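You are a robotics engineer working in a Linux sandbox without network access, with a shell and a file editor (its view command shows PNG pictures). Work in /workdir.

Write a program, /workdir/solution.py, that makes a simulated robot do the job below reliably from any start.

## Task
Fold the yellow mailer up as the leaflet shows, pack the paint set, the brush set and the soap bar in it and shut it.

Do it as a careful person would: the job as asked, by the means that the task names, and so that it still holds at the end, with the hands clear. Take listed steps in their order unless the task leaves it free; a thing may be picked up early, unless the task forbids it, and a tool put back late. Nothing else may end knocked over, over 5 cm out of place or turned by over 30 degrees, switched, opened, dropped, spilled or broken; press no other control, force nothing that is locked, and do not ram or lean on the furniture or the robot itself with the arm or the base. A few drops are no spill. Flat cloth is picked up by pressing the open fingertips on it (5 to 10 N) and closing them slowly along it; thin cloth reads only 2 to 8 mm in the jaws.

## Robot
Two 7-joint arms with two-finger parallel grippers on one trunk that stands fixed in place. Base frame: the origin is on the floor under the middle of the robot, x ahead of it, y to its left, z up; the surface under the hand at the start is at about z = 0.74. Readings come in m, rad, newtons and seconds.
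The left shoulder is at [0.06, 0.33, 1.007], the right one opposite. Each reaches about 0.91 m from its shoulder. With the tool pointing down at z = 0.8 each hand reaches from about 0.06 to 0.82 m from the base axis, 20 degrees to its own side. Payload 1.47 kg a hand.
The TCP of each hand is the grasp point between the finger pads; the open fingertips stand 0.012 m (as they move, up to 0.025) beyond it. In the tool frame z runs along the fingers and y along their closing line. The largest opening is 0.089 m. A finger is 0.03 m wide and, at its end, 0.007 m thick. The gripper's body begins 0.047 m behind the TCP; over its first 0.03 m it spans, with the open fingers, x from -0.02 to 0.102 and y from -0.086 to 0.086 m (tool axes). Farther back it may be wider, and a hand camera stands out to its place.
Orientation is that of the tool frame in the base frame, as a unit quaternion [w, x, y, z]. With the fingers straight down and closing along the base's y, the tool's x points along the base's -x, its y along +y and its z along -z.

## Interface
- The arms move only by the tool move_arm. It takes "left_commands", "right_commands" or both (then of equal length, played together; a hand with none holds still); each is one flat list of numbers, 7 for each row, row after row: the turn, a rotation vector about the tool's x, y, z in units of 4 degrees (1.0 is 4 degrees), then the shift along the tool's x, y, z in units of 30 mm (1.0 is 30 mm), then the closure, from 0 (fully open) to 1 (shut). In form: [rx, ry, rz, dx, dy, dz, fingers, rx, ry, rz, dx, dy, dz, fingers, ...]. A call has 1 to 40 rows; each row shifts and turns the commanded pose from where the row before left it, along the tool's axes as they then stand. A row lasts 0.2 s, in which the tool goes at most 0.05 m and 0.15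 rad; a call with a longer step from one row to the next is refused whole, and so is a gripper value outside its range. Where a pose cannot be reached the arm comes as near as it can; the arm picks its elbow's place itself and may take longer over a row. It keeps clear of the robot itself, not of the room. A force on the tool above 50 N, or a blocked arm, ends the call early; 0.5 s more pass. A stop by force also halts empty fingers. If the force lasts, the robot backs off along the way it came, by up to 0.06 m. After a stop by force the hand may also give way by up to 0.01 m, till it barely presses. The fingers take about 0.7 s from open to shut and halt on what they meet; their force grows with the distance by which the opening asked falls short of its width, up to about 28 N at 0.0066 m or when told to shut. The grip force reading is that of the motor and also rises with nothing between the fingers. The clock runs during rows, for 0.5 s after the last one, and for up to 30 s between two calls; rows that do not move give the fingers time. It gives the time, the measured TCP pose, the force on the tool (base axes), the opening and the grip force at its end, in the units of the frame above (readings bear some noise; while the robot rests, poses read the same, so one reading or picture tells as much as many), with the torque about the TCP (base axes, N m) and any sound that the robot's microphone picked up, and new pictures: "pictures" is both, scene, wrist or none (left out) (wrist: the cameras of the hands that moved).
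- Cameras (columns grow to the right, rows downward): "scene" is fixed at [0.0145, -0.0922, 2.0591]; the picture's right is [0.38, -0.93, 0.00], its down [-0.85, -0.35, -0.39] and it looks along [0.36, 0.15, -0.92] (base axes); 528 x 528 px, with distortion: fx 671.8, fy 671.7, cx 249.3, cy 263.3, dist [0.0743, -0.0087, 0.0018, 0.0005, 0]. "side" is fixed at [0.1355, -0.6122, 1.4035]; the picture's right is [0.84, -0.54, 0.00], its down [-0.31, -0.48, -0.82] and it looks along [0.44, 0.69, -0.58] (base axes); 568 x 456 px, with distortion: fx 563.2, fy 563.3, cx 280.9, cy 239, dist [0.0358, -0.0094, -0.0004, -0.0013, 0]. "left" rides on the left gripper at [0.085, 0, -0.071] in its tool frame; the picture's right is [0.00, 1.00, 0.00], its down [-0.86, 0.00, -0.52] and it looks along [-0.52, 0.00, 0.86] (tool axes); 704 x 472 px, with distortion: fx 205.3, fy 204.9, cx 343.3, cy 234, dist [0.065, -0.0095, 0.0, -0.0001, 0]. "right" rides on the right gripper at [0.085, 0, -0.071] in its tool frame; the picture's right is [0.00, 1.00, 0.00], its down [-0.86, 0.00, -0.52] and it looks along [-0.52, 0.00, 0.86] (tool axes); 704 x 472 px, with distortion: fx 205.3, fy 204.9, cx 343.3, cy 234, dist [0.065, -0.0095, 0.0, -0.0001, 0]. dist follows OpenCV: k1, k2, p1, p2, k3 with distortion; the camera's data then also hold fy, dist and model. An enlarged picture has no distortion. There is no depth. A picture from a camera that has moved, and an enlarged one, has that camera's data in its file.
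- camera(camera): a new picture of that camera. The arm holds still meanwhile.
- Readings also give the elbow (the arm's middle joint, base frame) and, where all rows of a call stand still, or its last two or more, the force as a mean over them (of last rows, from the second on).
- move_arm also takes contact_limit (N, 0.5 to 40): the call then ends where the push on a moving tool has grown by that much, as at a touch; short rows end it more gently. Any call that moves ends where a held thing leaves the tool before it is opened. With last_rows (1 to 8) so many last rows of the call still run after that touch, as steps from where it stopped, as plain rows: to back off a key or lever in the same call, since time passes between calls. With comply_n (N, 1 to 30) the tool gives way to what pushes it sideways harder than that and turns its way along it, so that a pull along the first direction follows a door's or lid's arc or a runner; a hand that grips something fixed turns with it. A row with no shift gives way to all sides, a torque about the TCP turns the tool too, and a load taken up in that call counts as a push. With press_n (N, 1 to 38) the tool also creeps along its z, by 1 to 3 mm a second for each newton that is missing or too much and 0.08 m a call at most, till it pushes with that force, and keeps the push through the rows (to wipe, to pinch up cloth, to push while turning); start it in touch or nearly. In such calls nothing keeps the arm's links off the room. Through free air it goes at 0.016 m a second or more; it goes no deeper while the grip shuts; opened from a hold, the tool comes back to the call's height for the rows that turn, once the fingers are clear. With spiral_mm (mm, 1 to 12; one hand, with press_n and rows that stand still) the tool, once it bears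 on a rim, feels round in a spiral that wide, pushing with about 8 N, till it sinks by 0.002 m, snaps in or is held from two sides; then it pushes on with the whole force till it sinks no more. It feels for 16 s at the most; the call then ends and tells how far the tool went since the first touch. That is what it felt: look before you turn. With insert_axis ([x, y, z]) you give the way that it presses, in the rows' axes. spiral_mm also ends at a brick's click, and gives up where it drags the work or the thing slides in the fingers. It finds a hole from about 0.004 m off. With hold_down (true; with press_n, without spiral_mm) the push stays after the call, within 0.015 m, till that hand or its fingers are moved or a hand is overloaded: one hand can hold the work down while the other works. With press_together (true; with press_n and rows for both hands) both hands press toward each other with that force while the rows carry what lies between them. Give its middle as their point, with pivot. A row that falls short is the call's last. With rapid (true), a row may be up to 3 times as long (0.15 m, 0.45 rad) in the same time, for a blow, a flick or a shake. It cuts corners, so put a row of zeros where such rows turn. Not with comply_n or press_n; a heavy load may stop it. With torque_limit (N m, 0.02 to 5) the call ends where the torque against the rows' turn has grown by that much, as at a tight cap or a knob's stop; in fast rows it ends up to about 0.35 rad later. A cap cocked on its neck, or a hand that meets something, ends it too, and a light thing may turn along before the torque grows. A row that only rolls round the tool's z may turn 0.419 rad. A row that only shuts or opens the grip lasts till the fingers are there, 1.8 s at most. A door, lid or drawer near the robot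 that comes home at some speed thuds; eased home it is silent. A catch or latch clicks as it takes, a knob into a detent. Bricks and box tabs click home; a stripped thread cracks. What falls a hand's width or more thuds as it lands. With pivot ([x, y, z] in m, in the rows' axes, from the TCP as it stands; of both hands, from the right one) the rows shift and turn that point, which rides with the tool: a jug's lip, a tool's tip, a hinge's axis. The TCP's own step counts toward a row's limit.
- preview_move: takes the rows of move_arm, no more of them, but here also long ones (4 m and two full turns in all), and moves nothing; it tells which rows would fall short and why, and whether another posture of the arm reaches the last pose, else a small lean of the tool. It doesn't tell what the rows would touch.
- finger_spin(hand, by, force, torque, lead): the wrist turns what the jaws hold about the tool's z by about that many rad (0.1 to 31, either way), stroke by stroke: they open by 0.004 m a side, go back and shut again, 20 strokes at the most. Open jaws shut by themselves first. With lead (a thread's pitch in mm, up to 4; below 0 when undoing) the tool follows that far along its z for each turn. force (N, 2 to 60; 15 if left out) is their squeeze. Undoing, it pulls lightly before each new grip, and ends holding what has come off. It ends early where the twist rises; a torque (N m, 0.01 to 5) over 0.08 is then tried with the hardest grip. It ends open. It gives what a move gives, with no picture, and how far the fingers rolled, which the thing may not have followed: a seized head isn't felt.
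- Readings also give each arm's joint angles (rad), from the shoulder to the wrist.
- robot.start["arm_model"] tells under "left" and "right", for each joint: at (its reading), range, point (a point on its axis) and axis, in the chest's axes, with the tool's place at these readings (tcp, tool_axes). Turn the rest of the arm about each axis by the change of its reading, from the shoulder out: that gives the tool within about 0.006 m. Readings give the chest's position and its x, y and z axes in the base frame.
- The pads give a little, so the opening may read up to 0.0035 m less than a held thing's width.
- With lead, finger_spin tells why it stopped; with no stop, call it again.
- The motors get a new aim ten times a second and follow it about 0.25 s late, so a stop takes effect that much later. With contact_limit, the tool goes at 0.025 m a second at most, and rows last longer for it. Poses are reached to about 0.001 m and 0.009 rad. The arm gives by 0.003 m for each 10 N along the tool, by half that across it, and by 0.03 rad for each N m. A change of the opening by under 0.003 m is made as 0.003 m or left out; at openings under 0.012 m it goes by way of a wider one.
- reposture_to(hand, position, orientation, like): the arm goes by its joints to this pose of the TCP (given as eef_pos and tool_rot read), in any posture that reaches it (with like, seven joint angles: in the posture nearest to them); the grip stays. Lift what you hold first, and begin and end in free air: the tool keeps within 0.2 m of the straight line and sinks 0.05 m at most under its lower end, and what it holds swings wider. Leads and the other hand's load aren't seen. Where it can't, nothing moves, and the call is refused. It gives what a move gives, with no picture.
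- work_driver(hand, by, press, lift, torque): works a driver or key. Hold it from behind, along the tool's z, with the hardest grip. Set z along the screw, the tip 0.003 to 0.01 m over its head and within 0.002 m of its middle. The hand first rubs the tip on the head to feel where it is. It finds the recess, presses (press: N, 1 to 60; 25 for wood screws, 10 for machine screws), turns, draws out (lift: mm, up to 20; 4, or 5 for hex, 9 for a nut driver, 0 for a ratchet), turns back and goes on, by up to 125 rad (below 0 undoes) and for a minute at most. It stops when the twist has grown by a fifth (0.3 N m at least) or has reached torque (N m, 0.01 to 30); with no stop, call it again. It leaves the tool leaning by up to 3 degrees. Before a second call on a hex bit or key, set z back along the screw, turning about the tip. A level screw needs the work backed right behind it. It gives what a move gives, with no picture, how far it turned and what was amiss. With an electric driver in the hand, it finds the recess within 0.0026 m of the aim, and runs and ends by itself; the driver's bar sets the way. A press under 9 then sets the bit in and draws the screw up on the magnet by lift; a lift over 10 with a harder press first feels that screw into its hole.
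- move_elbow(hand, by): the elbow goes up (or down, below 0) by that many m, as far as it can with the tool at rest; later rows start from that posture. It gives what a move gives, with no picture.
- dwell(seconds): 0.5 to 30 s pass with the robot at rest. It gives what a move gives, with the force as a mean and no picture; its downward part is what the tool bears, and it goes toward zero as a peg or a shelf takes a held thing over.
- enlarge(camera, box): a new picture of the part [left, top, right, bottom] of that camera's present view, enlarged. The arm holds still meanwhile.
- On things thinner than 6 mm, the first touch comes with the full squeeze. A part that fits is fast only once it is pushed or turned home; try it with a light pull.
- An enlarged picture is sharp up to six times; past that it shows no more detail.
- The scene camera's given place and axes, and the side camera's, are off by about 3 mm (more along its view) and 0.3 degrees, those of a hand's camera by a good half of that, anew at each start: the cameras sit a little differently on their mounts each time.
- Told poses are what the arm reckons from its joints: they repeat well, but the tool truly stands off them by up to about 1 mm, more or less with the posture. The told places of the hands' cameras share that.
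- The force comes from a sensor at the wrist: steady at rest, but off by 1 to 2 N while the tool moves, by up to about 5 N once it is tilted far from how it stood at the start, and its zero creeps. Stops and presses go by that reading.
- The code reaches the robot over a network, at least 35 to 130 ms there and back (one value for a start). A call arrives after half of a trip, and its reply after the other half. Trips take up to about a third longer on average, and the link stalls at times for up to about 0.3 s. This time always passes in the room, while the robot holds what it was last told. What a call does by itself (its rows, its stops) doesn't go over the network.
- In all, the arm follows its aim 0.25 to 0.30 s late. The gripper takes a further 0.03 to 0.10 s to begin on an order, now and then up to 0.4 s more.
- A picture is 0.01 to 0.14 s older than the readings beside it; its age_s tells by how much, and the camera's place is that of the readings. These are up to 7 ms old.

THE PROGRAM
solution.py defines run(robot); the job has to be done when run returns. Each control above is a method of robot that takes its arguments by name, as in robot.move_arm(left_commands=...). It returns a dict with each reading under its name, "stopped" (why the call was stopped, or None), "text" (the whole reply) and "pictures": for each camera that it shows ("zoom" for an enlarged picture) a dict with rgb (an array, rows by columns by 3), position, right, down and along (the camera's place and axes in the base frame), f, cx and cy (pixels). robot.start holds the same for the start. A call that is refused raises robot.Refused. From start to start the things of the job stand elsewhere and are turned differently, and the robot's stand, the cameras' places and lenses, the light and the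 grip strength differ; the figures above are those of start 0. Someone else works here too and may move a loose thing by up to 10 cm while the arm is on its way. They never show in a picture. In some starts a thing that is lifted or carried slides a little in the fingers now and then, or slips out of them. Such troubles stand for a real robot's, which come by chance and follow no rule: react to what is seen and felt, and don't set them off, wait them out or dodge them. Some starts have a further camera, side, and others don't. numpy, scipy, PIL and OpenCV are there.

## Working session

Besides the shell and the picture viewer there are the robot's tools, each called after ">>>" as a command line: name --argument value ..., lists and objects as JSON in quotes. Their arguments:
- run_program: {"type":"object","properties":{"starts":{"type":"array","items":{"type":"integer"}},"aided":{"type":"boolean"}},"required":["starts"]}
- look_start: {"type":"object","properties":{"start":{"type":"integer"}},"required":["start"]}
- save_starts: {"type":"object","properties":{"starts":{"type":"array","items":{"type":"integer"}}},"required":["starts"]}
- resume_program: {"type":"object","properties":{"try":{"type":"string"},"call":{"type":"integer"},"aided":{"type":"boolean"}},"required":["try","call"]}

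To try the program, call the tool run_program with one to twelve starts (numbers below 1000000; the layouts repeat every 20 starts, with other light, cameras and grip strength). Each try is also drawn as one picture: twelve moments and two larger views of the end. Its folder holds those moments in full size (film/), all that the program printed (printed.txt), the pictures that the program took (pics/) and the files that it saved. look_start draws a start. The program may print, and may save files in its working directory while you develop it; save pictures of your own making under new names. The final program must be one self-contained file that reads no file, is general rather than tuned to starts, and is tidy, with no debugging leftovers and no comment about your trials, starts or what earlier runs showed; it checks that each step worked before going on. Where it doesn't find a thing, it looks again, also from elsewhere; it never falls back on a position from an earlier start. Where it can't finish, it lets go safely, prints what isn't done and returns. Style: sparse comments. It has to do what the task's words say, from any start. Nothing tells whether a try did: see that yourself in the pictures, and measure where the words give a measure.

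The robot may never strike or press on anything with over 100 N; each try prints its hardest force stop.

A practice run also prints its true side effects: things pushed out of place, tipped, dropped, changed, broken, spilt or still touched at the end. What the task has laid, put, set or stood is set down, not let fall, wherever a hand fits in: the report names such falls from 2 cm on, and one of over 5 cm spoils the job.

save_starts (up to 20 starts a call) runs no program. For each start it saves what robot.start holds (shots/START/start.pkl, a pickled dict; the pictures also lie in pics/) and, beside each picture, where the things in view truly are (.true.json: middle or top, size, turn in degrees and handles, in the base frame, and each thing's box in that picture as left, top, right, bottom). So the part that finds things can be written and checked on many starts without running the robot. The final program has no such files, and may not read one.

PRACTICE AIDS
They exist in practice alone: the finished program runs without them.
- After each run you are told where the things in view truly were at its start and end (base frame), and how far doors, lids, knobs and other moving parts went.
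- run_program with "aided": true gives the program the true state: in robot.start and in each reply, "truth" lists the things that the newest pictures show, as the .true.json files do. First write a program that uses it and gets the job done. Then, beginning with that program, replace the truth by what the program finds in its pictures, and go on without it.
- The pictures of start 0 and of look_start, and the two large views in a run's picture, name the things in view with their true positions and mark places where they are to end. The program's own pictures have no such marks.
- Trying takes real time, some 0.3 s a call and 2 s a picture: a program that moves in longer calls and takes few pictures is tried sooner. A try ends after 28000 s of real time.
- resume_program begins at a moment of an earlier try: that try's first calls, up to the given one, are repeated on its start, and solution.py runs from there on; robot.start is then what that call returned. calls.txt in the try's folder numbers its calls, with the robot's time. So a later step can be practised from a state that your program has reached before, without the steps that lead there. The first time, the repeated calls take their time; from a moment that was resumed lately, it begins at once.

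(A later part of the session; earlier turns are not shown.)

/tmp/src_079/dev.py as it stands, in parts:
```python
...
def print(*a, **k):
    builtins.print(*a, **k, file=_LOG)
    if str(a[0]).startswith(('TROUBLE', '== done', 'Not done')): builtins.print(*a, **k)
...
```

```bash
cd /workdir; python3 - <<'E'
import json,glob,numpy as np
for s in (67,60,61,64,71,73):
  print(s)
  fs=sorted(glob.glob(f'runs/079_start{s}/pics/*_right.json'))
  for f in fs[-28 if s==67 else -14:]:
    d=json.load(open(f)); p=np.array(d['position'])*1e3
    if p[2]<900 and p[1]>-260: print('  ',f[-14:-11],p, round(np.degrees(np.arctan2(d['right'][1],-d['right'][0])),2), d['along'])
E
python3 - <<'E'
from PIL import Image
W=Image.new('RGB',(1500,1000))
for k,n in enumerate(('364_right','419_right','457_right','458_right','496_right','497_right')):
    try: W.paste(Image.open(f'/workdir/runs/079_start67/pics/{n}.png').crop((200,130,500,430)).resize((500,500),Image.LANCZOS).rotate(180),(k%3*500,k//3*500))
    except Exception as e: print(e)
W.save('/tmp/a.png')
E
```

```text
67
   364 [ 526.5 -220.8  883.1] -0.16 [-0.0026, 0.7606, -0.6492]
   403 [ 534.4 -219.4  883.4] 2.26 [0.0281, 0.7577, -0.652]
   419 [ 531.2 -209.6  853. ] 2.5 [0.0393, 0.7651, -0.6427]
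   442 [ 535.  -219.3  883.3] 2.25 [0.0285, 0.7575, -0.6523]
   458 [ 530.8 -209.1  852.6] 2.49 [0.0395, 0.7657, -0.6419]
   481 [ 536.9 -218.2  882.6] 1.5 [0.018, 0.7615, -0.6479]
   497 [ 531.9 -207.9  851.7] 2.11 [0.0334, 0.769, -0.6384]
   519 [ 538.6 -217.   883.2] 0.59 [0.0047, 0.7599, -0.65]
   535 [ 536.2 -206.7  852.1] 0.68 [0.0134, 0.7683, -0.64]
   557 [ 541.5 -215.5  883.4] -0.15 [-0.0034, 0.7599, -0.65]
   573 [ 536.8 -205.4  852.1] 0.38 [0.0102, 0.7678, -0.6407]
   595 [ 543.  -213.5  882.7] -0.58 [-0.0073, 0.7616, -0.648]
   611 [ 539.3 -203.9  851.8] -0.6 [-0.0016, 0.7702, -0.6378]
60
   388 [ 525.5 -222.4  883. ] -0.91 [-0.0123, 0.7586, -0.6515]
   427 [ 528.5 -220.7  883.4] 1.91 [0.0263, 0.7554, -0.6547]
   443 [ 526.8 -212.   852.4] 1.93 [0.0332, 0.7643, -0.6441]
   466 [ 528.5 -220.3  883.4] 1.8 [0.0246, 0.7576, -0.6523]
   482 [ 526.3 -210.6  851.9] 1.78 [0.0316, 0.7663, -0.6417]
   515 [ 519.9 -214.3  882.9] 9.3 [0.1243, 0.7488, -0.6511]
   531 [ 518.6 -204.8  851.2] 9.49 [0.1356, 0.7573, -0.6389]
61
   429 [ 525.3 -222.9  882.3] -0.44 [-0.0053, 0.7609, -0.6488]
   467 [ 530.6 -221.7  883.5] 2.17 [0.0261, 0.7584, -0.6513]
   483 [ 529.4 -211.6  852.4] 1.9 [0.0329, 0.7667, -0.6412]
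64
   389 [ 526.8 -226.6  882.2] -0.89 [-0.0144, 0.7594, -0.6505]
   428 [ 532.6 -225.   882.1] 1.55 [0.0179, 0.7611, -0.6484]
   444 [ 530.9 -215.2  851.6] 1.62 [0.0261, 0.7698, -0.6378]
71
   399 [ 524.9 -225.9  882.6] -0.64 [-0.0078, 0.7573, -0.653]
73
   421 [ 529.6 -225.3  882.4] -0.78 [-0.0095, 0.7597, -0.6502]
[Errno 2] No such file or directory: '/workdir/runs/079_start67/pics/457_right.png'
[Errno 2] No such file or directory: '/workdir/runs/079_start67/pics/496_right.png'
```

View /tmp/a.png

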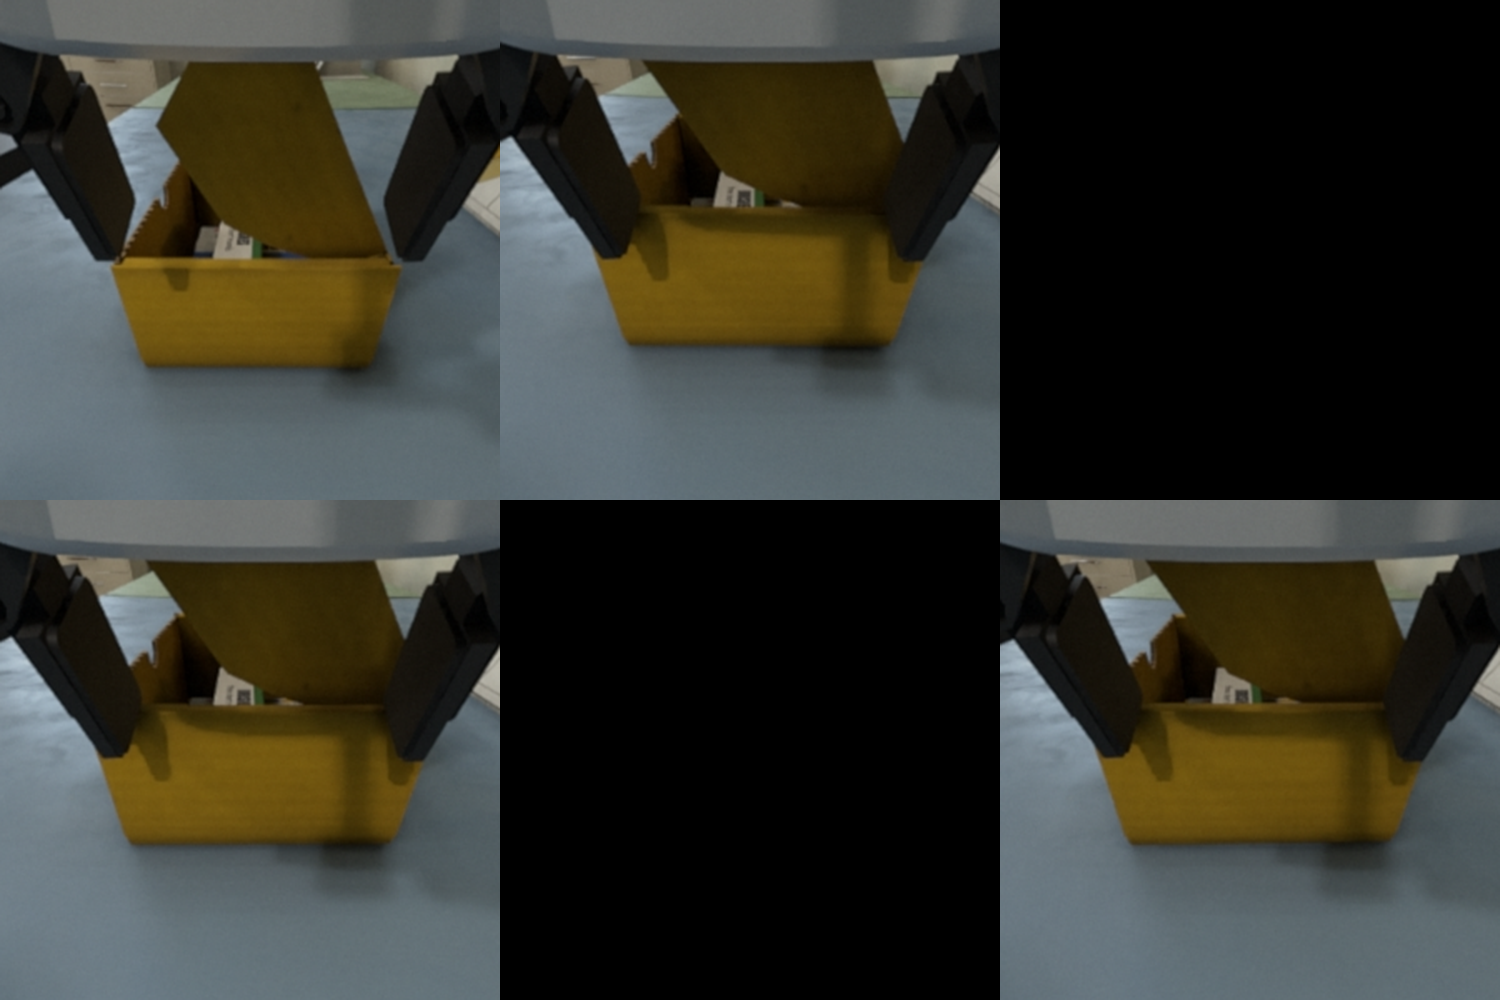

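```bash
cd /workdir; for r in 057 059 072; do for d in runs/${r}_*; do awk -v d=$(basename $d) '/^== /{st=$2" "$3 $4} /held thing|stopped in row/{print d, st, substr($0,1,130)}' $d/log.txt; done; done | grep -v "'pack'" | cut -c1-190 | head -60
```

```text
057_start1 1 ('raise_front',())  #121 t231 l [441.   40.4  34.2] e[ 0.5  0.4 -0.8] a0.1 F[-0.2 -0.1 -0.5] g69.2 stopped in row 2 (left hand): the held thing left 
057_start1 5 ('roll_side',('right',))  #207 t451 l [457.9  40.9  49. ] e[ 2.4 -2.2 15.2] a2.9 F[-0.3  0.2 -0.4] g2.8 stopped in row 8 (left hand): the force on the tool
057_start1 5 ('roll_side',('right',)) roll side: stopped in row 8 (left hand): the force on the tool passed its limit at 50 N (the readings are from after the stop); th
057_start1 6 ('roll_side',('left',))  #304 t625 r [516.4 -45.9  53.9] e[  1.    1.8 -11.4] a0.3 F[ 0.   1.2 -0.7] g30.0 stopped in row 3 (right hand): the held thing l
057_start1 done 438mishaps == done 438 mishaps ['#207 stopped in row 8 (left hand): the force on the too']
057_start10 1 ('raise_front',())  #91 t171 l [485.6  38.9  33.2] e[-1.5 -0.5 -1.2] a0.2 F[ 0.1 -0.1  0.1] g69.1 stopped in row 2 (left hand): the held thing left t
057_start11 1 ('raise_front',())  #80 t153 l [438.4  40.8  35.1] e[-0.3 -0.4  0.6] a0.2 F[ 0.4 -0.2 -0.2] g69.1 stopped in row 2 (left hand): the held thing left t
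057_start11 6 ('roll_side',('left',))  #242 t529 r [514.5 -46.3  54. ] e[  0.    1.9 -11.1] a0.2 F[0.1 0.4 0.5] g30.1 stopped in row 3 (right hand): the held thing left
057_start14 1 ('raise_front',())  #96 t177 l [444.3  41.1  35. ] e[0.4 0.5 3.5] a0.4 F[-0.1  0.  -0.2] g69.9 stopped in row 2 (left hand): the held thing left the 
057_start14 6 ('roll_side',('left',))  #257 t548 r [512.9 -46.8  53.5] e[ -0.4   1.8 -11.4] a0.2 F[-0.2  0.1 -0.1] g30.0 stopped in row 3 (right hand): the held thing l
057_start14 done 428mishaps == done 428 mishaps ['#278 stopped in row 37 (left hand): the held thing left', '#298 stopped in row 26 (left hand): the held thin
057_start15 1 ('raise_front',())  #82 t153 l [490.5  40.2  31.5] e[-0.4  0.7 -0.3] a0.2 F[0.1 0.2 0.1] g69.6 stopped in row 2 (left hand): the held thing left the 
057_start15 6 ('roll_side',('left',))  #244 t528 r [515.2 -46.4  53.2] e[  0.    1.3 -12. ] a0.2 F[-0.7  0.  -0.4] g30.0 stopped in row 3 (right hand): the held thing l
057_start16 1 ('raise_front',())  #65 t123 l [349.4  40.2  35.5] e[-2.6  0.6 -0.1] a0.1 F[-0.3  0.2  0.2] g69.9 stopped in row 2 (left hand): the held thing left t
057_start16 6 ('roll_side',('left',))  #227 t487 r [513.9 -45.8  54. ] e[ -0.2   2.  -11.3] a0.3 F[-0.2 -0.2 -0.5] g30.0 stopped in row 3 (right hand): the held thing l
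057_start16 done 395mishaps == done 395 mishaps ['#248 stopped in row 21 (left hand): the held thing left', '#265 stopped in row 2 (left hand): the held thing
057_start3 1 ('raise_front',())  #80 t143 l [439.2  39.1  35.5] e[-2.  -0.2 -0.6] a0.2 F[0.  0.5 0. ] g69.1 stopped in row 2 (left hand): the held thing left the 
057_start3 6 ('roll_side',('left',))  #240 t501 r [513.4 -44.4  53.6] e[ -0.3   2.2 -11.7] a0.1 F[ 0.1 -0.5 -0.1] g30.1 stopped in row 3 (right hand): the held thing l
057_start4 1 ('raise_front',())  #12 t34 l [449.1 344.5  42.2] e[  -0.9 -145.5    3.5] a45.5 F[ 0.  -0.3 -0.1] g47.5 stopped in row 5 (left hand): the held thing 
057_start4 1 ('raise_front',()) raise front: stopped in row 5 (left hand): the held thing left the tool; the commanded pose is now the measured one
057_start4 1 ('raise_front',())  #97 t167 l [486.3  41.4  33.7] e[-0.9  0.9 -1. ] a0.3 F[-0.1  0.  -0.1] g69.1 stopped in row 2 (left hand): the held thing left t
057_start4 done 408mishaps == done 408 mishaps ['#12 stopped in row 5 (left hand): the held thing left ', '#302 stopped in row 11 (left hand): the held thing
057_start5 1 ('raise_front',())  #13 t33 l [539.5 379.1  42. ] e[ 19.4 -30.9   3. ] a0.9 F[-0.1 -0.1 -0.1] g36.3 stopped in row 7 (left hand): the held thing left
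057_start5 1 ('raise_front',()) raise front: stopped in row 7 (left hand): the held thing left the tool; the commanded pose is now the measured one
057_start7 1 ('raise_front',())  #55 t100 l [349.4  41.4  35.5] e[-2.9  0.8  1.1] a0.2 F[ 0.3 -0.1  0.1] g69.1 stopped in row 2 (left hand): the held thing left t
057_start7 6 ('roll_side',('left',))  #217 t464 r [514.3 -45.4  54.9] e[ -0.3   1.6 -10.8] a0.2 F[ 0.3  0.1 -0.3] g30.0 stopped in row 3 (right hand): the held thing l
059_start20 1 ('raise_front',())  #90 t169 l [386.3  40.9  34.2] e[-3.8  0.9  0.6] a0.5 F[ 0.3 -0.6 -0.4] g70.1 stopped in row 2 (left hand): the held thing left t
059_start20 5 ('roll_side',('right',))  #300 t618 r [518.4 -63.6   8.3] e[ 0.1 -0.2  0.4] a0.2 F[ 0.2 -0.5  1. ] g34.4 stopped in row 5 (right hand): the held thing left
059_start21 1 ('raise_front',())  #125 t229 l [438.9  40.9  35.1] e[-1.5  0.8 -0.1] a0.2 F[ 0.4 -0.4  0.3] g69.7 stopped in row 2 (left hand): the held thing left 
059_start21 6 ('roll_side',('left',))  #289 t587 r [513.  -47.1  53.1] e[ -1.2   1.4 -11.8] a0.4 F[-0.2  0.1 -0.5] g29.9 stopped in row 3 (right hand): the held thing l
059_start22 1 ('raise_front',())  #56 t112 l [535.8  38.5   5.8] e[ 3.3 -1.4 10.2] a1.0 F[-0.4 -0.1  2.4] g68.4 stopped in row 2 (left hand): the held thing left t
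059_start22 1 ('raise_front',())  #68 t130 l [537.7  40.5  31.4] e[ 0.1  0.5 -1.7] a0.2 F[ 0.1  0.  -0.4] g69.2 stopped in row 2 (left hand): the held thing left t
059_start22 6 ('roll_side',('left',))  #230 t498 r [515.5 -45.9  54.6] e[  0.    1.8 -11.2] a0.2 F[-0.4 -0.4  0.1] g30.0 stopped in row 3 (right hand): the held thing l
059_start25 1 ('raise_front',())  #80 t156 l [487.8  42.   33.7] e[-1.4  0.8 -0.8] a0.3 F[ 0.5 -0.2  0.3] g68.8 stopped in row 2 (left hand): the held thing left t
059_start25 5 ('roll_side',('right',))  #280 t607 l [517.5  49.1  90.5] e[ -7.8 -47.   19.5] a8.3 F[ 0.1 -0.3  0.3] g43.7 stopped in row 3 (right hand): the held thing l
059_start25 5 ('roll_side',('right',))  #337 t716 r [510.7 -57.4  82.9] e[-0.1  0.3 -0.4] a0.1 F[-0.1  0.4  0.8] g33.1 stopped in row 3 (right hand): the held thing left
059_start26 1 ('raise_front',())  #127 t232 l [390.6  42.3  34.6] e[-0.8  0.5  0.3] a0.3 F[-0.1  0.2 -0.1] g69.1 stopped in row 2 (left hand): the held thing left 
059_start26 6 ('roll_side',('left',))  #290 t586 r [513.3 -45.4  48.8] e[ -0.4   2.6 -16.9] a0.3 F[ 0.2 -0.1  0.4] g30.1 stopped in row 3 (right hand): the held thing l
059_start28 1 ('raise_front',())  #25 t63 l [560.  504.5  42.1] e[39.9 -0.4  3.2] a57.2 F[-0.1  0.   0. ] g48.4 stopped in row 6 (left hand): the held thing left t
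059_start28 1 ('raise_front',()) raise front: stopped in row 6 (left hand): the held thing left the tool; the commanded pose is now the measured one
059_start28 1 ('raise_front',())  #99 t178 l [538.1  42.4  30.7] e[ 0.1  2.1 -0.2] a0.1 F[ 0.1 -0.3 -0.3] g69.4 stopped in row 2 (left hand): the held thing left t
059_start28 6 ('roll_side',('left',))  #261 t539 r [515.1 -45.4  48.3] e[ -0.5   2.7 -16.9] a0.3 F[-0.3  0.1  0.2] g30.0 stopped in row 3 (right hand): the held thing l
059_start28 done 396mishaps == done 396 mishaps ['#25 stopped in row 6 (left hand): the held thing left ']
059_start29 1 ('raise_front',())  #138 t265 l [537.2  40.   31.9] e[-2.  -0.5  0.9] a0.3 F[0.3 0.4 0. ] g70.0 stopped in row 2 (left hand): the held thing left the
059_start29 6 ('roll_side',('left',))  #301 t628 r [515.1 -46.4  53.5] e[ -0.6   1.3 -12.1] a0.3 F[-0.1  0.4 -0.8] g30.0 stopped in row 3 (right hand): the held thing l
059_start32 1 ('raise_front',())  #69 t124 l [489.5  39.7  34. ] e[-0.9  0.2 -0.8] a0.3 F[-0.2  0.3  0.2] g70.0 stopped in row 2 (left hand): the held thing left t
059_start33 1 ('raise_front',())  #111 t203 l [387.5  40.5  34.9] e[-2.1 -0.3 -1. ] a0.3 F[-0.1  0.7  0.4] g69.3 stopped in row 2 (left hand): the held thing left 
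059_start33 6 ('roll_side',('left',))  #276 t582 r [511.9 -44.3  48.9] e[ -1.    3.3 -16.9] a0.4 F[ 0.4 -0.6  0.5] g30.0 stopped in row 3 (right hand): the held thing l
059_start37 1 ('raise_front',())  #113 t212 l [435.7  41.5  34.6] e[-1.5  1.  -0.7] a0.3 F[-0.6  0.  -0.1] g69.6 stopped in row 2 (left hand): the held thing left 
059_start37 6 ('roll_side',('left',))  #276 t582 r [513.3 -46.2  53.4] e[ -0.5   1.2 -11.3] a0.2 F[-0.4  0.5 -0.2] g30.1 stopped in row 3 (right hand): the held thing l
059_start37 done 448mishaps == done 448 mishaps ['#322 stopped in row 14 (left hand): the held thing left', '#341 stopped in row 17 (left hand): the held thin
059_start38 1 ('raise_front',())  #55 t100 l [350.5  40.5  36.9] e[-1.4  0.5  0.9] a0.2 F[0.4 0.3 0.3] g69.2 stopped in row 2 (left hand): the held thing left the 
059_start38 6 ('roll_side',('left',))  #221 t498 r [513.2 -45.9  54.4] e[ -0.3   2.3 -10.7] a0.3 F[-0.5  1.  -0.6] g30.0 stopped in row 3 (right hand): the held thing l
059_start38 done 442mishaps == done 442 mishaps ['#243 stopped in row 35 (left hand): the held thing left', '#262 stopped in row 28 (left hand): the held thin
059_start39 1 ('raise_front',())  #84 t160 l [487.   40.7  33.7] e[-0.6 -0.2 -0.3] a0.2 F[-0.3  0.1  0. ] g69.7 stopped in row 2 (left hand): the held thing left t
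059_start39 6 ('roll_side',('left',))  #248 t529 r [514.1 -45.6  55.5] e[ -0.2   1.4 -10.2] a0.2 F[0.3 0.3 0.2] g29.9 stopped in row 3 (right hand): the held thing left
072_start40 1 ('raise_front',())  #12 t34 l [519.4 410.6  39.4] e[-0.6  0.6  0.3] a0.2 F[ 0.   0.  -0.1] g37.2 stopped in row 7 (left hand): the held thing left th
072_start40 1 ('raise_front',()) raise front: stopped in row 7 (left hand): the held thing left the tool; the commanded pose is now the measured one
072_start40 1 ('raise_front',())  #95 t166 l [388.4  40.6  35.7] e[-1.5  1.  -1.2] a0.6 F[-0.1  0.5  0. ] g69.2 stopped in row 2 (left hand): the held thing left t
072_start40 6 ('roll_side',('left',))  #291 t534 r [512.  -45.8  54.3] e[ -0.1   1.7 -11.3] a0.2 F[-0.5 -0.7 -1. ] g30.0 stopped in row 3 (right hand): the held thing l
```

```bash
cd /workdir; python3 - <<'E'
for s in (69,77,71):
    L=[l.split() for l in open(f'runs/079_start{s}/calls.txt')]
    t=[float(l[1]) for l in L]; n=[l[3] for l in L]
    dt=[0]+[b-a for a,b in zip(t,t[1:])]
    print(s)
    line=''
    for i in range(140 if s!=77 else 160,330 if s!=71 else 290):
        if n[i]=='camera':
            if n[i-1]!='camera': line+=f' LOOK\n{i+1}@{t[i]:.0f}:'
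        else: line+=f' {dt[i]:.1f}{"" if n[i]=="move_arm" else n[i][0]}'
    print(line)
E
```

```text
69
 4.3r LOOK
142@313: 4.5 LOOK
146@318: 1.1 1.2 2.0 0.8 3.3 1.2 5.8 1.8 1.6 1.2 5.8 1.8 2.9 1.4 1.2 3.8 LOOK
165@355: 4.6 LOOK
169@360: 1.2 1.1 2.0 0.8 3.2 1.2 5.8 1.8 1.6 2.0 5.8 1.8 3.0 1.4 1.2 3.0 LOOK
188@397: 8.1 LOOK
192@405: 1.2 2.6 1.6 1.2 2.8 3.0 1.8 2.3 1.2 1.0 4.2 3.2 LOOK
205@432: 1.1 1.2 2.0 0.8 3.2 1.8 2.0 1.2 1.2 1.4 LOOK
218@448: 1.1 1.6 1.0 1.2 1.0 0.8 6.0r 1.4 4.8 3.2 1.6 2.3 1.0 1.1 1.0 1.0 2.4 0.8 1.4 2.9 6.4 5.6 5.6 1.6 2.1 2.8 6.4 5.6 5.6 1.6 2.1 2.7 6.4 5.6 5.6 1.6 2.1 2.7 6.4 5.6 5.6 1.6 2.1 2.7 6.4 5.6 5.6 1.0 1.3 1.1 LOOK
271@603: 1.5 1.4 1.0 1.4 2.8 8.6 4.2r LOOK
281@624: 5.2 LOOK
285@629: 1.1 1.4 2.2 1.0 1.0 1.0 1.0 0.8 4.8r 1.4 1.0 2.3 2.3 0.8 1.4 2.7 6.4 5.6 5.6 1.6 2.1 2.6 6.4 5.6 5.6 1.6 2.1 2.7 6.4 5.6 5.6 1.6 2.1 2.6 6.4 5.6 5.6 1.6 2.1 2.8 6.4 5.6 5.6
77
 1.6 6.4 4.2r LOOK
164@358: 5.4 LOOK
168@363: 1.9 1.3 2.0 2.0 3.2 1.3 5.8 1.9 1.6 1.2 5.8 1.9 2.8 1.2 1.3 3.0 1.6r LOOK
188@403: 4.7 LOOK
192@408: 1.2 1.2 2.0 0.9 3.2 1.2 5.8 1.9 1.6 1.2 5.9 1.8 2.8 1.3 1.2 3.0 LOOK
211@445: 4.7 LOOK
215@450: 1.2 1.2 2.1 0.8 3.2 1.8 2.1 1.4 1.2 1.5 LOOK
228@467: 1.2 1.6 1.1 1.2 1.0 1.4 5.2r 1.6 4.8 3.8 1.7 2.2 1.0 1.1 1.0 1.0 2.4 0.8 1.6 2.7 6.5 5.6 1.0 1.2 1.3 1.8 1.4 1.1 1.2 3.0 8.7 0.8 4.3r LOOK
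264@543: 4.7 LOOK
268@548: 1.1 1.2 2.1 0.8 3.2 2.0 2.0 1.2 1.3 1.4 LOOK
281@565: 1.2 1.6 1.0 1.3 1.0 1.4 5.2r 1.4 4.8 3.8 2.0 1.0 1.4 1.1 1.4 9.2 0.8 4.4r 3.3 LOOK
303@612: 5.3 LOOK
307@618: 1.1 1.6 1.0 1.3 1.0 0.8 3.1r 1.1 1.0 0.8 1.1 1.4 5.2 2.8r 3.6 LOOK
325@645: 5.5 LOOK
329@651:
71
 1.3 3.0 LOOK
143@325: 4.8 LOOK
147@330: 1.1 1.4 2.0 0.8 3.2 1.8 2.0 1.2 1.2 1.4 LOOK
160@346: 1.1 1.6 1.0 1.2 1.0 1.4 5.4r 1.4 4.8 3.3 1.6 2.2 1.0 1.0 1.0 1.1 1.8 0.8 1.5 3.2 6.4 5.7 5.6 1.6 2.1 3.0 6.4 5.6 5.6 1.6 2.1 7.7 6.4 5.7 5.6 1.6 2.2 3.1 6.4 5.6 1.0 1.2 1.2 1.9 1.5 1.0 1.0 1.2 2.8 8.8 0.8 3.9r LOOK
215@500: 5.5 LOOK
219@506: 1.1 1.2 2.0 1.0 3.2 1.8 2.0 1.3 2.0 1.5 LOOK
232@523: 1.1 1.6 1.0 1.2 1.0 1.4 5.2r 1.4 4.8 3.2 1.8 0.8 1.5 2.7 6.4 5.6 1.0 1.2 1.1 0.8 1.8 1.5 1.0 1.0 1.2 3.4 8.6 0.8 4.0r LOOK
264@592: 5.5 LOOK
268@597: 1.4 1.8 1.6 1.3 0.8 3.4 8.0 LOOK
276@616: 1.1 2.8 0.7 2.0 1.2 1.0 4.0 1.6 8.4 LOOK
288@639:
```

```bash
cd /workdir; ls runs/079_start77/pics | awk -F_ '{print $1}' | uniq | sed -n '50,100p' | tr '\n' ' '; ls runs/079_start77/film; cat > dev/crop.py <<'E'
import sys,glob,json,numpy as np
from PIL import Image, ImageDraw
# crop.py RUN:START 'n1,n2..' [cols] [size] [radius mm] [x y z]: crops around a point -> /tmp/a.png
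r,s=sys.argv[1].split(':'); d=glob.glob(f'/workdir/runs/{int(r):03d}_start{s}')[0]
fs=[f for p in sys.argv[2].split(',') for f in sorted(glob.glob(f'{d}/pics/{p}*.png'))]
a=sys.argv[3:]+[None]*6; c=int(a[0] or 3); S=int(a[1] or 480); R=float(a[2] or 200); P=np.array([float(a[3] or 525),float(a[4] or 0),740+float(a[5] or 40)])/1e3
W=Image.new('RGB',(S*min(c,len(fs)),S*((len(fs)+c-1)//c)))
for k,f in enumerate(fs):
    j=json.load(open(f[:-3]+'json')); q=P-j['position']; x,y,z=(q@j[n] for n in('right','down','along')); z=max(z,.03)
    u,v,h=j['cx']+j['f']*x/z,j['cy']+j['f']*y/z,min(j['f']*R/1e3/z,300)
    im=Image.open(f).convert('RGB').crop((u-h,v-h,u+h,v+h)).resize((S,S),Image.LANCZOS)
    if 'scene' not in f and 'side' not in f and j['down'][2]>0: im=im.rotate(180)
    ImageDraw.Draw(im).text((4,4),f.split('/')[-1][:-4],fill='red'); W.paste(im,(k%c*S,k//c*S))
W.save('/tmp/a.png')
E
```

```text
151 152 153 169 170 171 190 191 192 194 195 196 216 217 218 220 221 222 240 241 242 244 245 246 257 258 259 295 296 297 299 300 301 312 313 314 335 336 337 339 340 341 357 358 359 361 362 363 385 386 387 00_0s.png
01_91s.png
02_159s.png
03_341s.png
04_467s.png
05_595s.png
06_742s.png
07_874s.png
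08_1036s.png
09_1187s.png
10_1247s.png
11_1419s.png
```

```bash
cd /workdir; python3 dev/crop.py 79:77 '295,296,297,312,313,314,335,336,337' 3 480 200
```

```text
(no output)
```

View /tmp/a.png

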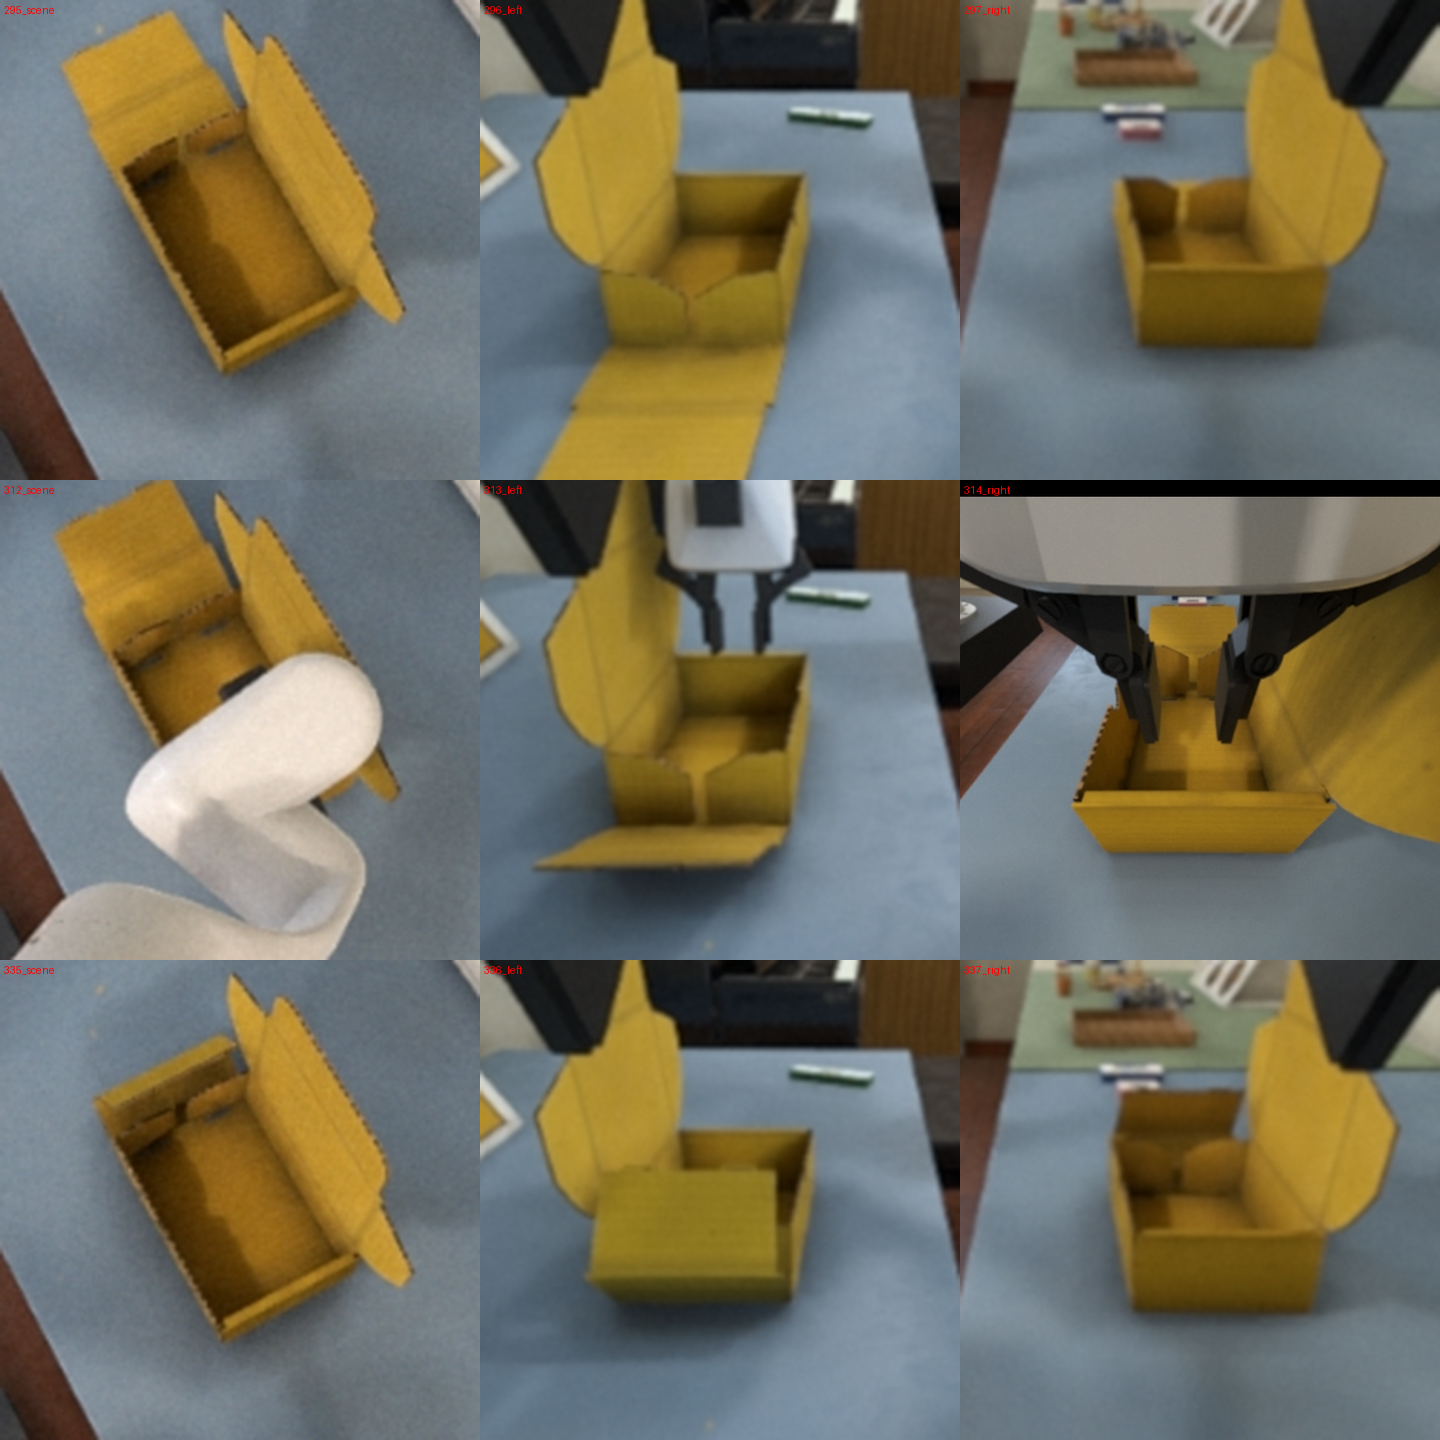

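```bash
cd /workdir; cat > dev/calls.py <<'E'
import sys,glob
r,s=sys.argv[1].split(':'); d=glob.glob(f'/workdir/runs/{int(r):03d}_start{s}')[0]
L=[l.split() for l in open(d+'/calls.txt')]; t=[float(l[1]) for l in L]; n=[l[3] for l in L]; dt=[0]+[b-a for a,b in zip(t,t[1:])]
P=sorted(f.split('/')[-1][:-4] for f in glob.glob(d+'/pics/*.png') if not f.split('/')[-1].startswith('000')); cams=[i for i in range(len(n)) if n[i]=='camera']; pic=dict(zip(cams,P))
line=''
for i in range(int(sys.argv[2]),min(len(n),int(sys.argv[3]))):
    if n[i]=='camera':
        if n[i-1]!='camera': line+=f' LOOK {pic.get(i)}'
        if i+1<len(n) and n[i+1]!='camera': line+=f'\n{i+2}@{t[i]:.0f}:'
    else: line+=f' {dt[i]:.1f}{"" if n[i]=="move_arm" else n[i][0]}'
print(line)
E
python3 dev/calls.py 79:86 380 500; python3 dev/calls.py 79:65 250 512
```

```text
 1.4 LOOK 414_scene
385@740: 1.0 2.5 0.8 2.1 1.1 1.0 1.1 3.3 1.6r LOOK 426_scene
397@754: 7.1 6.7 LOOK 431_scene
402@768: 1.8 0.8 1.6 1.5 5.4 20.5d 1.2 1.4 4.7 1.9r 4.8 2.0r LOOK 447_scene
417@816: 3.4 LOOK 451_scene
421@820: 1.0 1.8 1.1 1.2 0.9 1.0 3.3 1.5 1.6 4.9 12.6d 2.5 1.2 1.2 5.2 3.1 2.6 1.6 2.7 1.0 1.4 0.9 1.4 6.3 2.8 LOOK 480_scene
449@885: 4.6 LOOK 484_scene
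453@889: 1.0 1.8 1.3 0.9 1.0 1.0 6.1 2.7 2.4 1.6 3.2 20.5d 1.0 6.7 1.1 2.9 LOOK 504_scene
472@945: 2.0 1.2 LOOK 509_scene
477@948: 4.5 LOOK 513_scene
481@953: 1.1 1.7 1.2 1.0 0.9 1.0 5.2 1.7 1.6 1.3 1.0 1.0 0.9 5.2 2.6 LOOK 531_scene
499@980: 5.3 LOOK 535_scene
 1.5 2.6 6.5 5.6 1.0 1.3 1.1 0.8 1.9 1.4 1.0 1.1 1.2 3.4 8.6 4.2r LOOK 303_scene
270@558: 5.8 LOOK 307_left
272@564: 1.5 1.8 1.7 1.2 0.8 3.5 8.0 1.1 1.4 8.7 1.4r 1.2 LOOK 321_scene
287@597: 5.5 LOOK 325_left
289@602: 1.5 1.8 1.6 1.3 1.0 3.5 4.7 1.1 1.4 5.4 1.3 LOOK 337_scene
303@627: 6.9 LOOK 341_left
305@634: 1.7 1.8 1.6 1.3 1.0 5.1 8.0 LOOK 349_scene
315@655: 1.1 1.8 1.0 1.5 8.6 1.6r 1.2 LOOK 359_scene
325@672: 5.5 LOOK 363_left
327@678: 1.6 1.4 1.6 1.3 1.0 1.2 2.4 LOOK 371_left
335@688: 1.5 1.4 1.6 1.2 1.1 1.2 2.2 LOOK 379_left
343@698: 1.5 1.4 1.7 1.2 1.0 1.3 2.2 LOOK 388_left
351@709: 1.5 1.4 1.6 1.3 1.0 1.2 2.3 LOOK 396_left
359@719: 3.1 LOOK 398_left
361@722: 1.5 1.1 1.7 1.2 1.0 1.2 1.1 1.4 4.7 1.2 LOOK 409_scene
374@739: 8.6 LOOK 413_left
376@748: 1.6 1.4 1.7 1.2 1.0 1.3 2.2 LOOK 421_left
384@758: 2.9 LOOK 423_left
386@761: 2.1 1.3 2.1 1.3 1.0 1.4 2.4 LOOK 431_left
394@773: 4.4 LOOK 433_left
396@777: 2.7 1.2 2.2 1.2 1.1 1.2 2.2 LOOK 442_left
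404@789: 2.9 1.4 1.6 1.2 1.1 1.2 1.1 1.4 5.3 1.2 LOOK 453_scene
417@808: 8.5 LOOK 457_left
419@816: 10.2 LOOK 459_scene
423@827: 7.0 LOOK 463_left
425@834: 10.1 LOOK 465_scene
429@844: 7.0 LOOK 469_left
431@852: 10.2 LOOK 471_scene
435@862: 7.0 LOOK 475_left
437@869: 10.2 LOOK 477_scene
441@880: 6.8 LOOK 481_left
443@887: 10.0 LOOK 483_scene
447@897: 7.0 LOOK 487_left
449@904: 9.9 LOOK 489_scene
453@914: 1.6 1.2 LOOK 494_scene
458@918: 7.8 LOOK 498_left
460@925: 10.0 LOOK 500_scene
464@936: 6.9 LOOK 504_left
466@943: 11.5 LOOK 506_scene
470@954: 6.9 LOOK 510_left
472@961: 10.4 LOOK 512_scene
476@972: 6.9 LOOK 516_left
478@979: 10.6 LOOK 518_scene
482@990: 6.1 LOOK 522_left
484@996: 3.0 1.8 1.6 1.3 1.4 3.4 3.5 LOOK 530_scene
494@1012: 3.0 LOOK 534_scene
498@1016: 1.1 2.7 0.8 2.3 1.2 1.1 4.0 1.4 2.5 1.7r LOOK 547_scene
511@1035: 2.9 1.2
```

```bash
cd /workdir; python3 dev/crop.py 79:86 '447,448,449,451,452,453,480,481,482' 3 440 260
```

```text
(no output)
```

View /tmp/a.png

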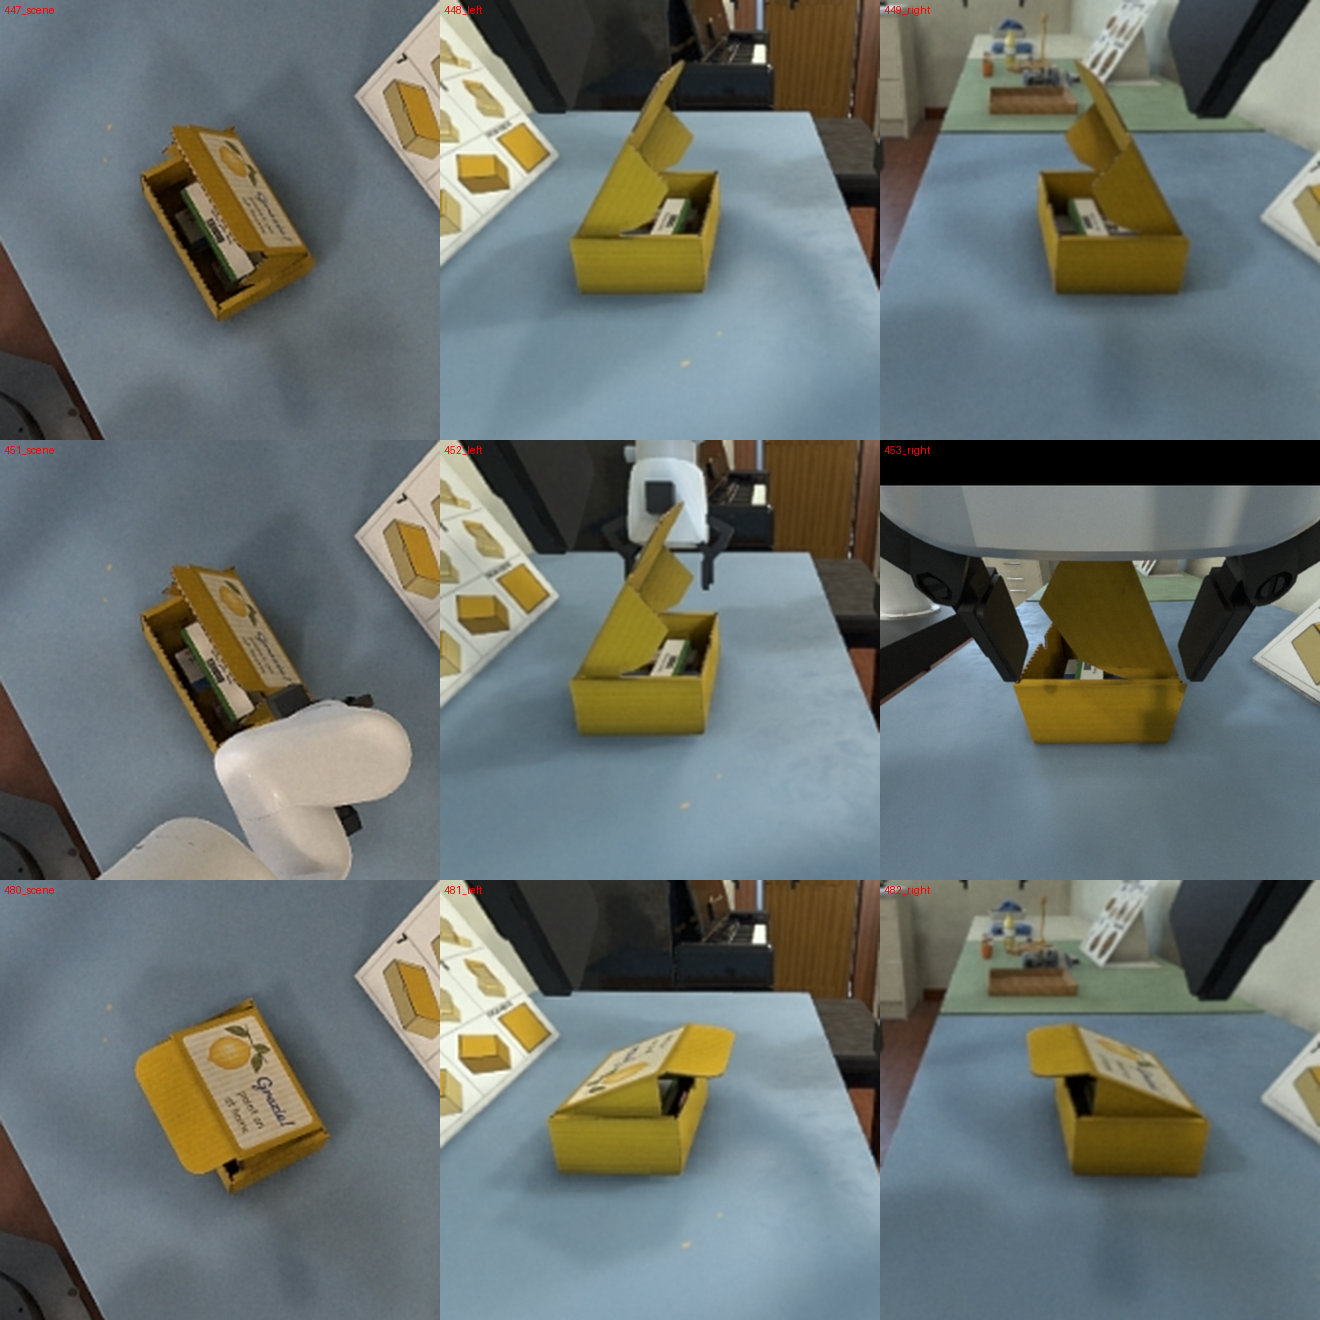

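```bash
cd /workdir; python3 dev/calls.py 79:69 180 424 | cut -c1-100; python3 dev/crop.py 79:69 '216,217,218,233,234,235,300,301,302' 3 440 200; ls runs/079_start69/film
```

```text
 2.0 5.8 1.8 3.0 1.4 1.2 3.0 LOOK 216_scene
191@397: 8.1 LOOK 220_left
193@405: 1.2 2.6 1.6 1.2 2.8 3.0 1.8 2.3 1.2 1.0 4.2 3.2 LOOK 234_scene
208@432: 1.1 1.2 2.0 0.8 3.2 1.8 2.0 1.2 1.2 1.4 LOOK 247_scene
221@448: 1.1 1.6 1.0 1.2 1.0 0.8 6.0r 1.4 4.8 3.2 1.6 2.3 1.0 1.1 1.0 1.0 2.4 0.8 1.4 2.9 6.4 5.6 5.
274@603: 1.5 1.4 1.0 1.4 2.8 8.6 4.2r LOOK 315_scene
284@624: 5.2 LOOK 319_scene
288@629: 1.1 1.4 2.2 1.0 1.0 1.0 1.0 0.8 4.8r 1.4 1.0 2.3 2.3 0.8 1.4 2.7 6.4 5.6 5.6 1.6 2.1 2.6 6.
337@773: 1.5 1.5 1.5 1.4 2.8 8.4 4.2r LOOK 381_scene
347@794: 6.4 LOOK 385_scene
351@801: 1.9 1.4 2.2 1.0 1.0 1.0 1.0 0.8 4.9r 1.5 1.0 1.4 1.0 1.4 2.8 8.2 4.1r LOOK 405_scene
371@838: 13.2 LOOK 409_scene
375@851: 1.1 1.4 2.2 1.0 1.0 1.0 1.0 0.8 2.8r 1.6 1.0 2.3 1.2 1.0 1.4 1.0 1.4 2.8 5.2 4.0r LOOK 432_
398@886: 11.8 2.8 LOOK 437_scene
403@901: 12.5 2.8 LOOK 442_scene
408@917: 11.6 2.0 LOOK 447_scene
413@931: 11.9 2.0 LOOK 452_scene
418@945: 11.3 2.8 LOOK 457_scene
423@959: 11.3 2.8
00_0s.png
01_52s.png
02_112s.png
03_158s.png
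04_297s.png
05_381s.png
06_498s.png
07_603s.png
08_772s.png
09_851s.png
10_945s.png
11_973s.png
```

```bash
cd /workdir; python3 dev/crop.py 79:69 '234,235,236,247,248,249,305,306,307' 3 440 200; ls runs/079_start69/pics | awk -F_ '{print $1}' | uniq | sed -n '60,80p' | tr '\n' ' '
```

```text
196 197 198 216 217 218 220 234 235 236 247 248 249 305 306 307 315 316 317 319 320 
```

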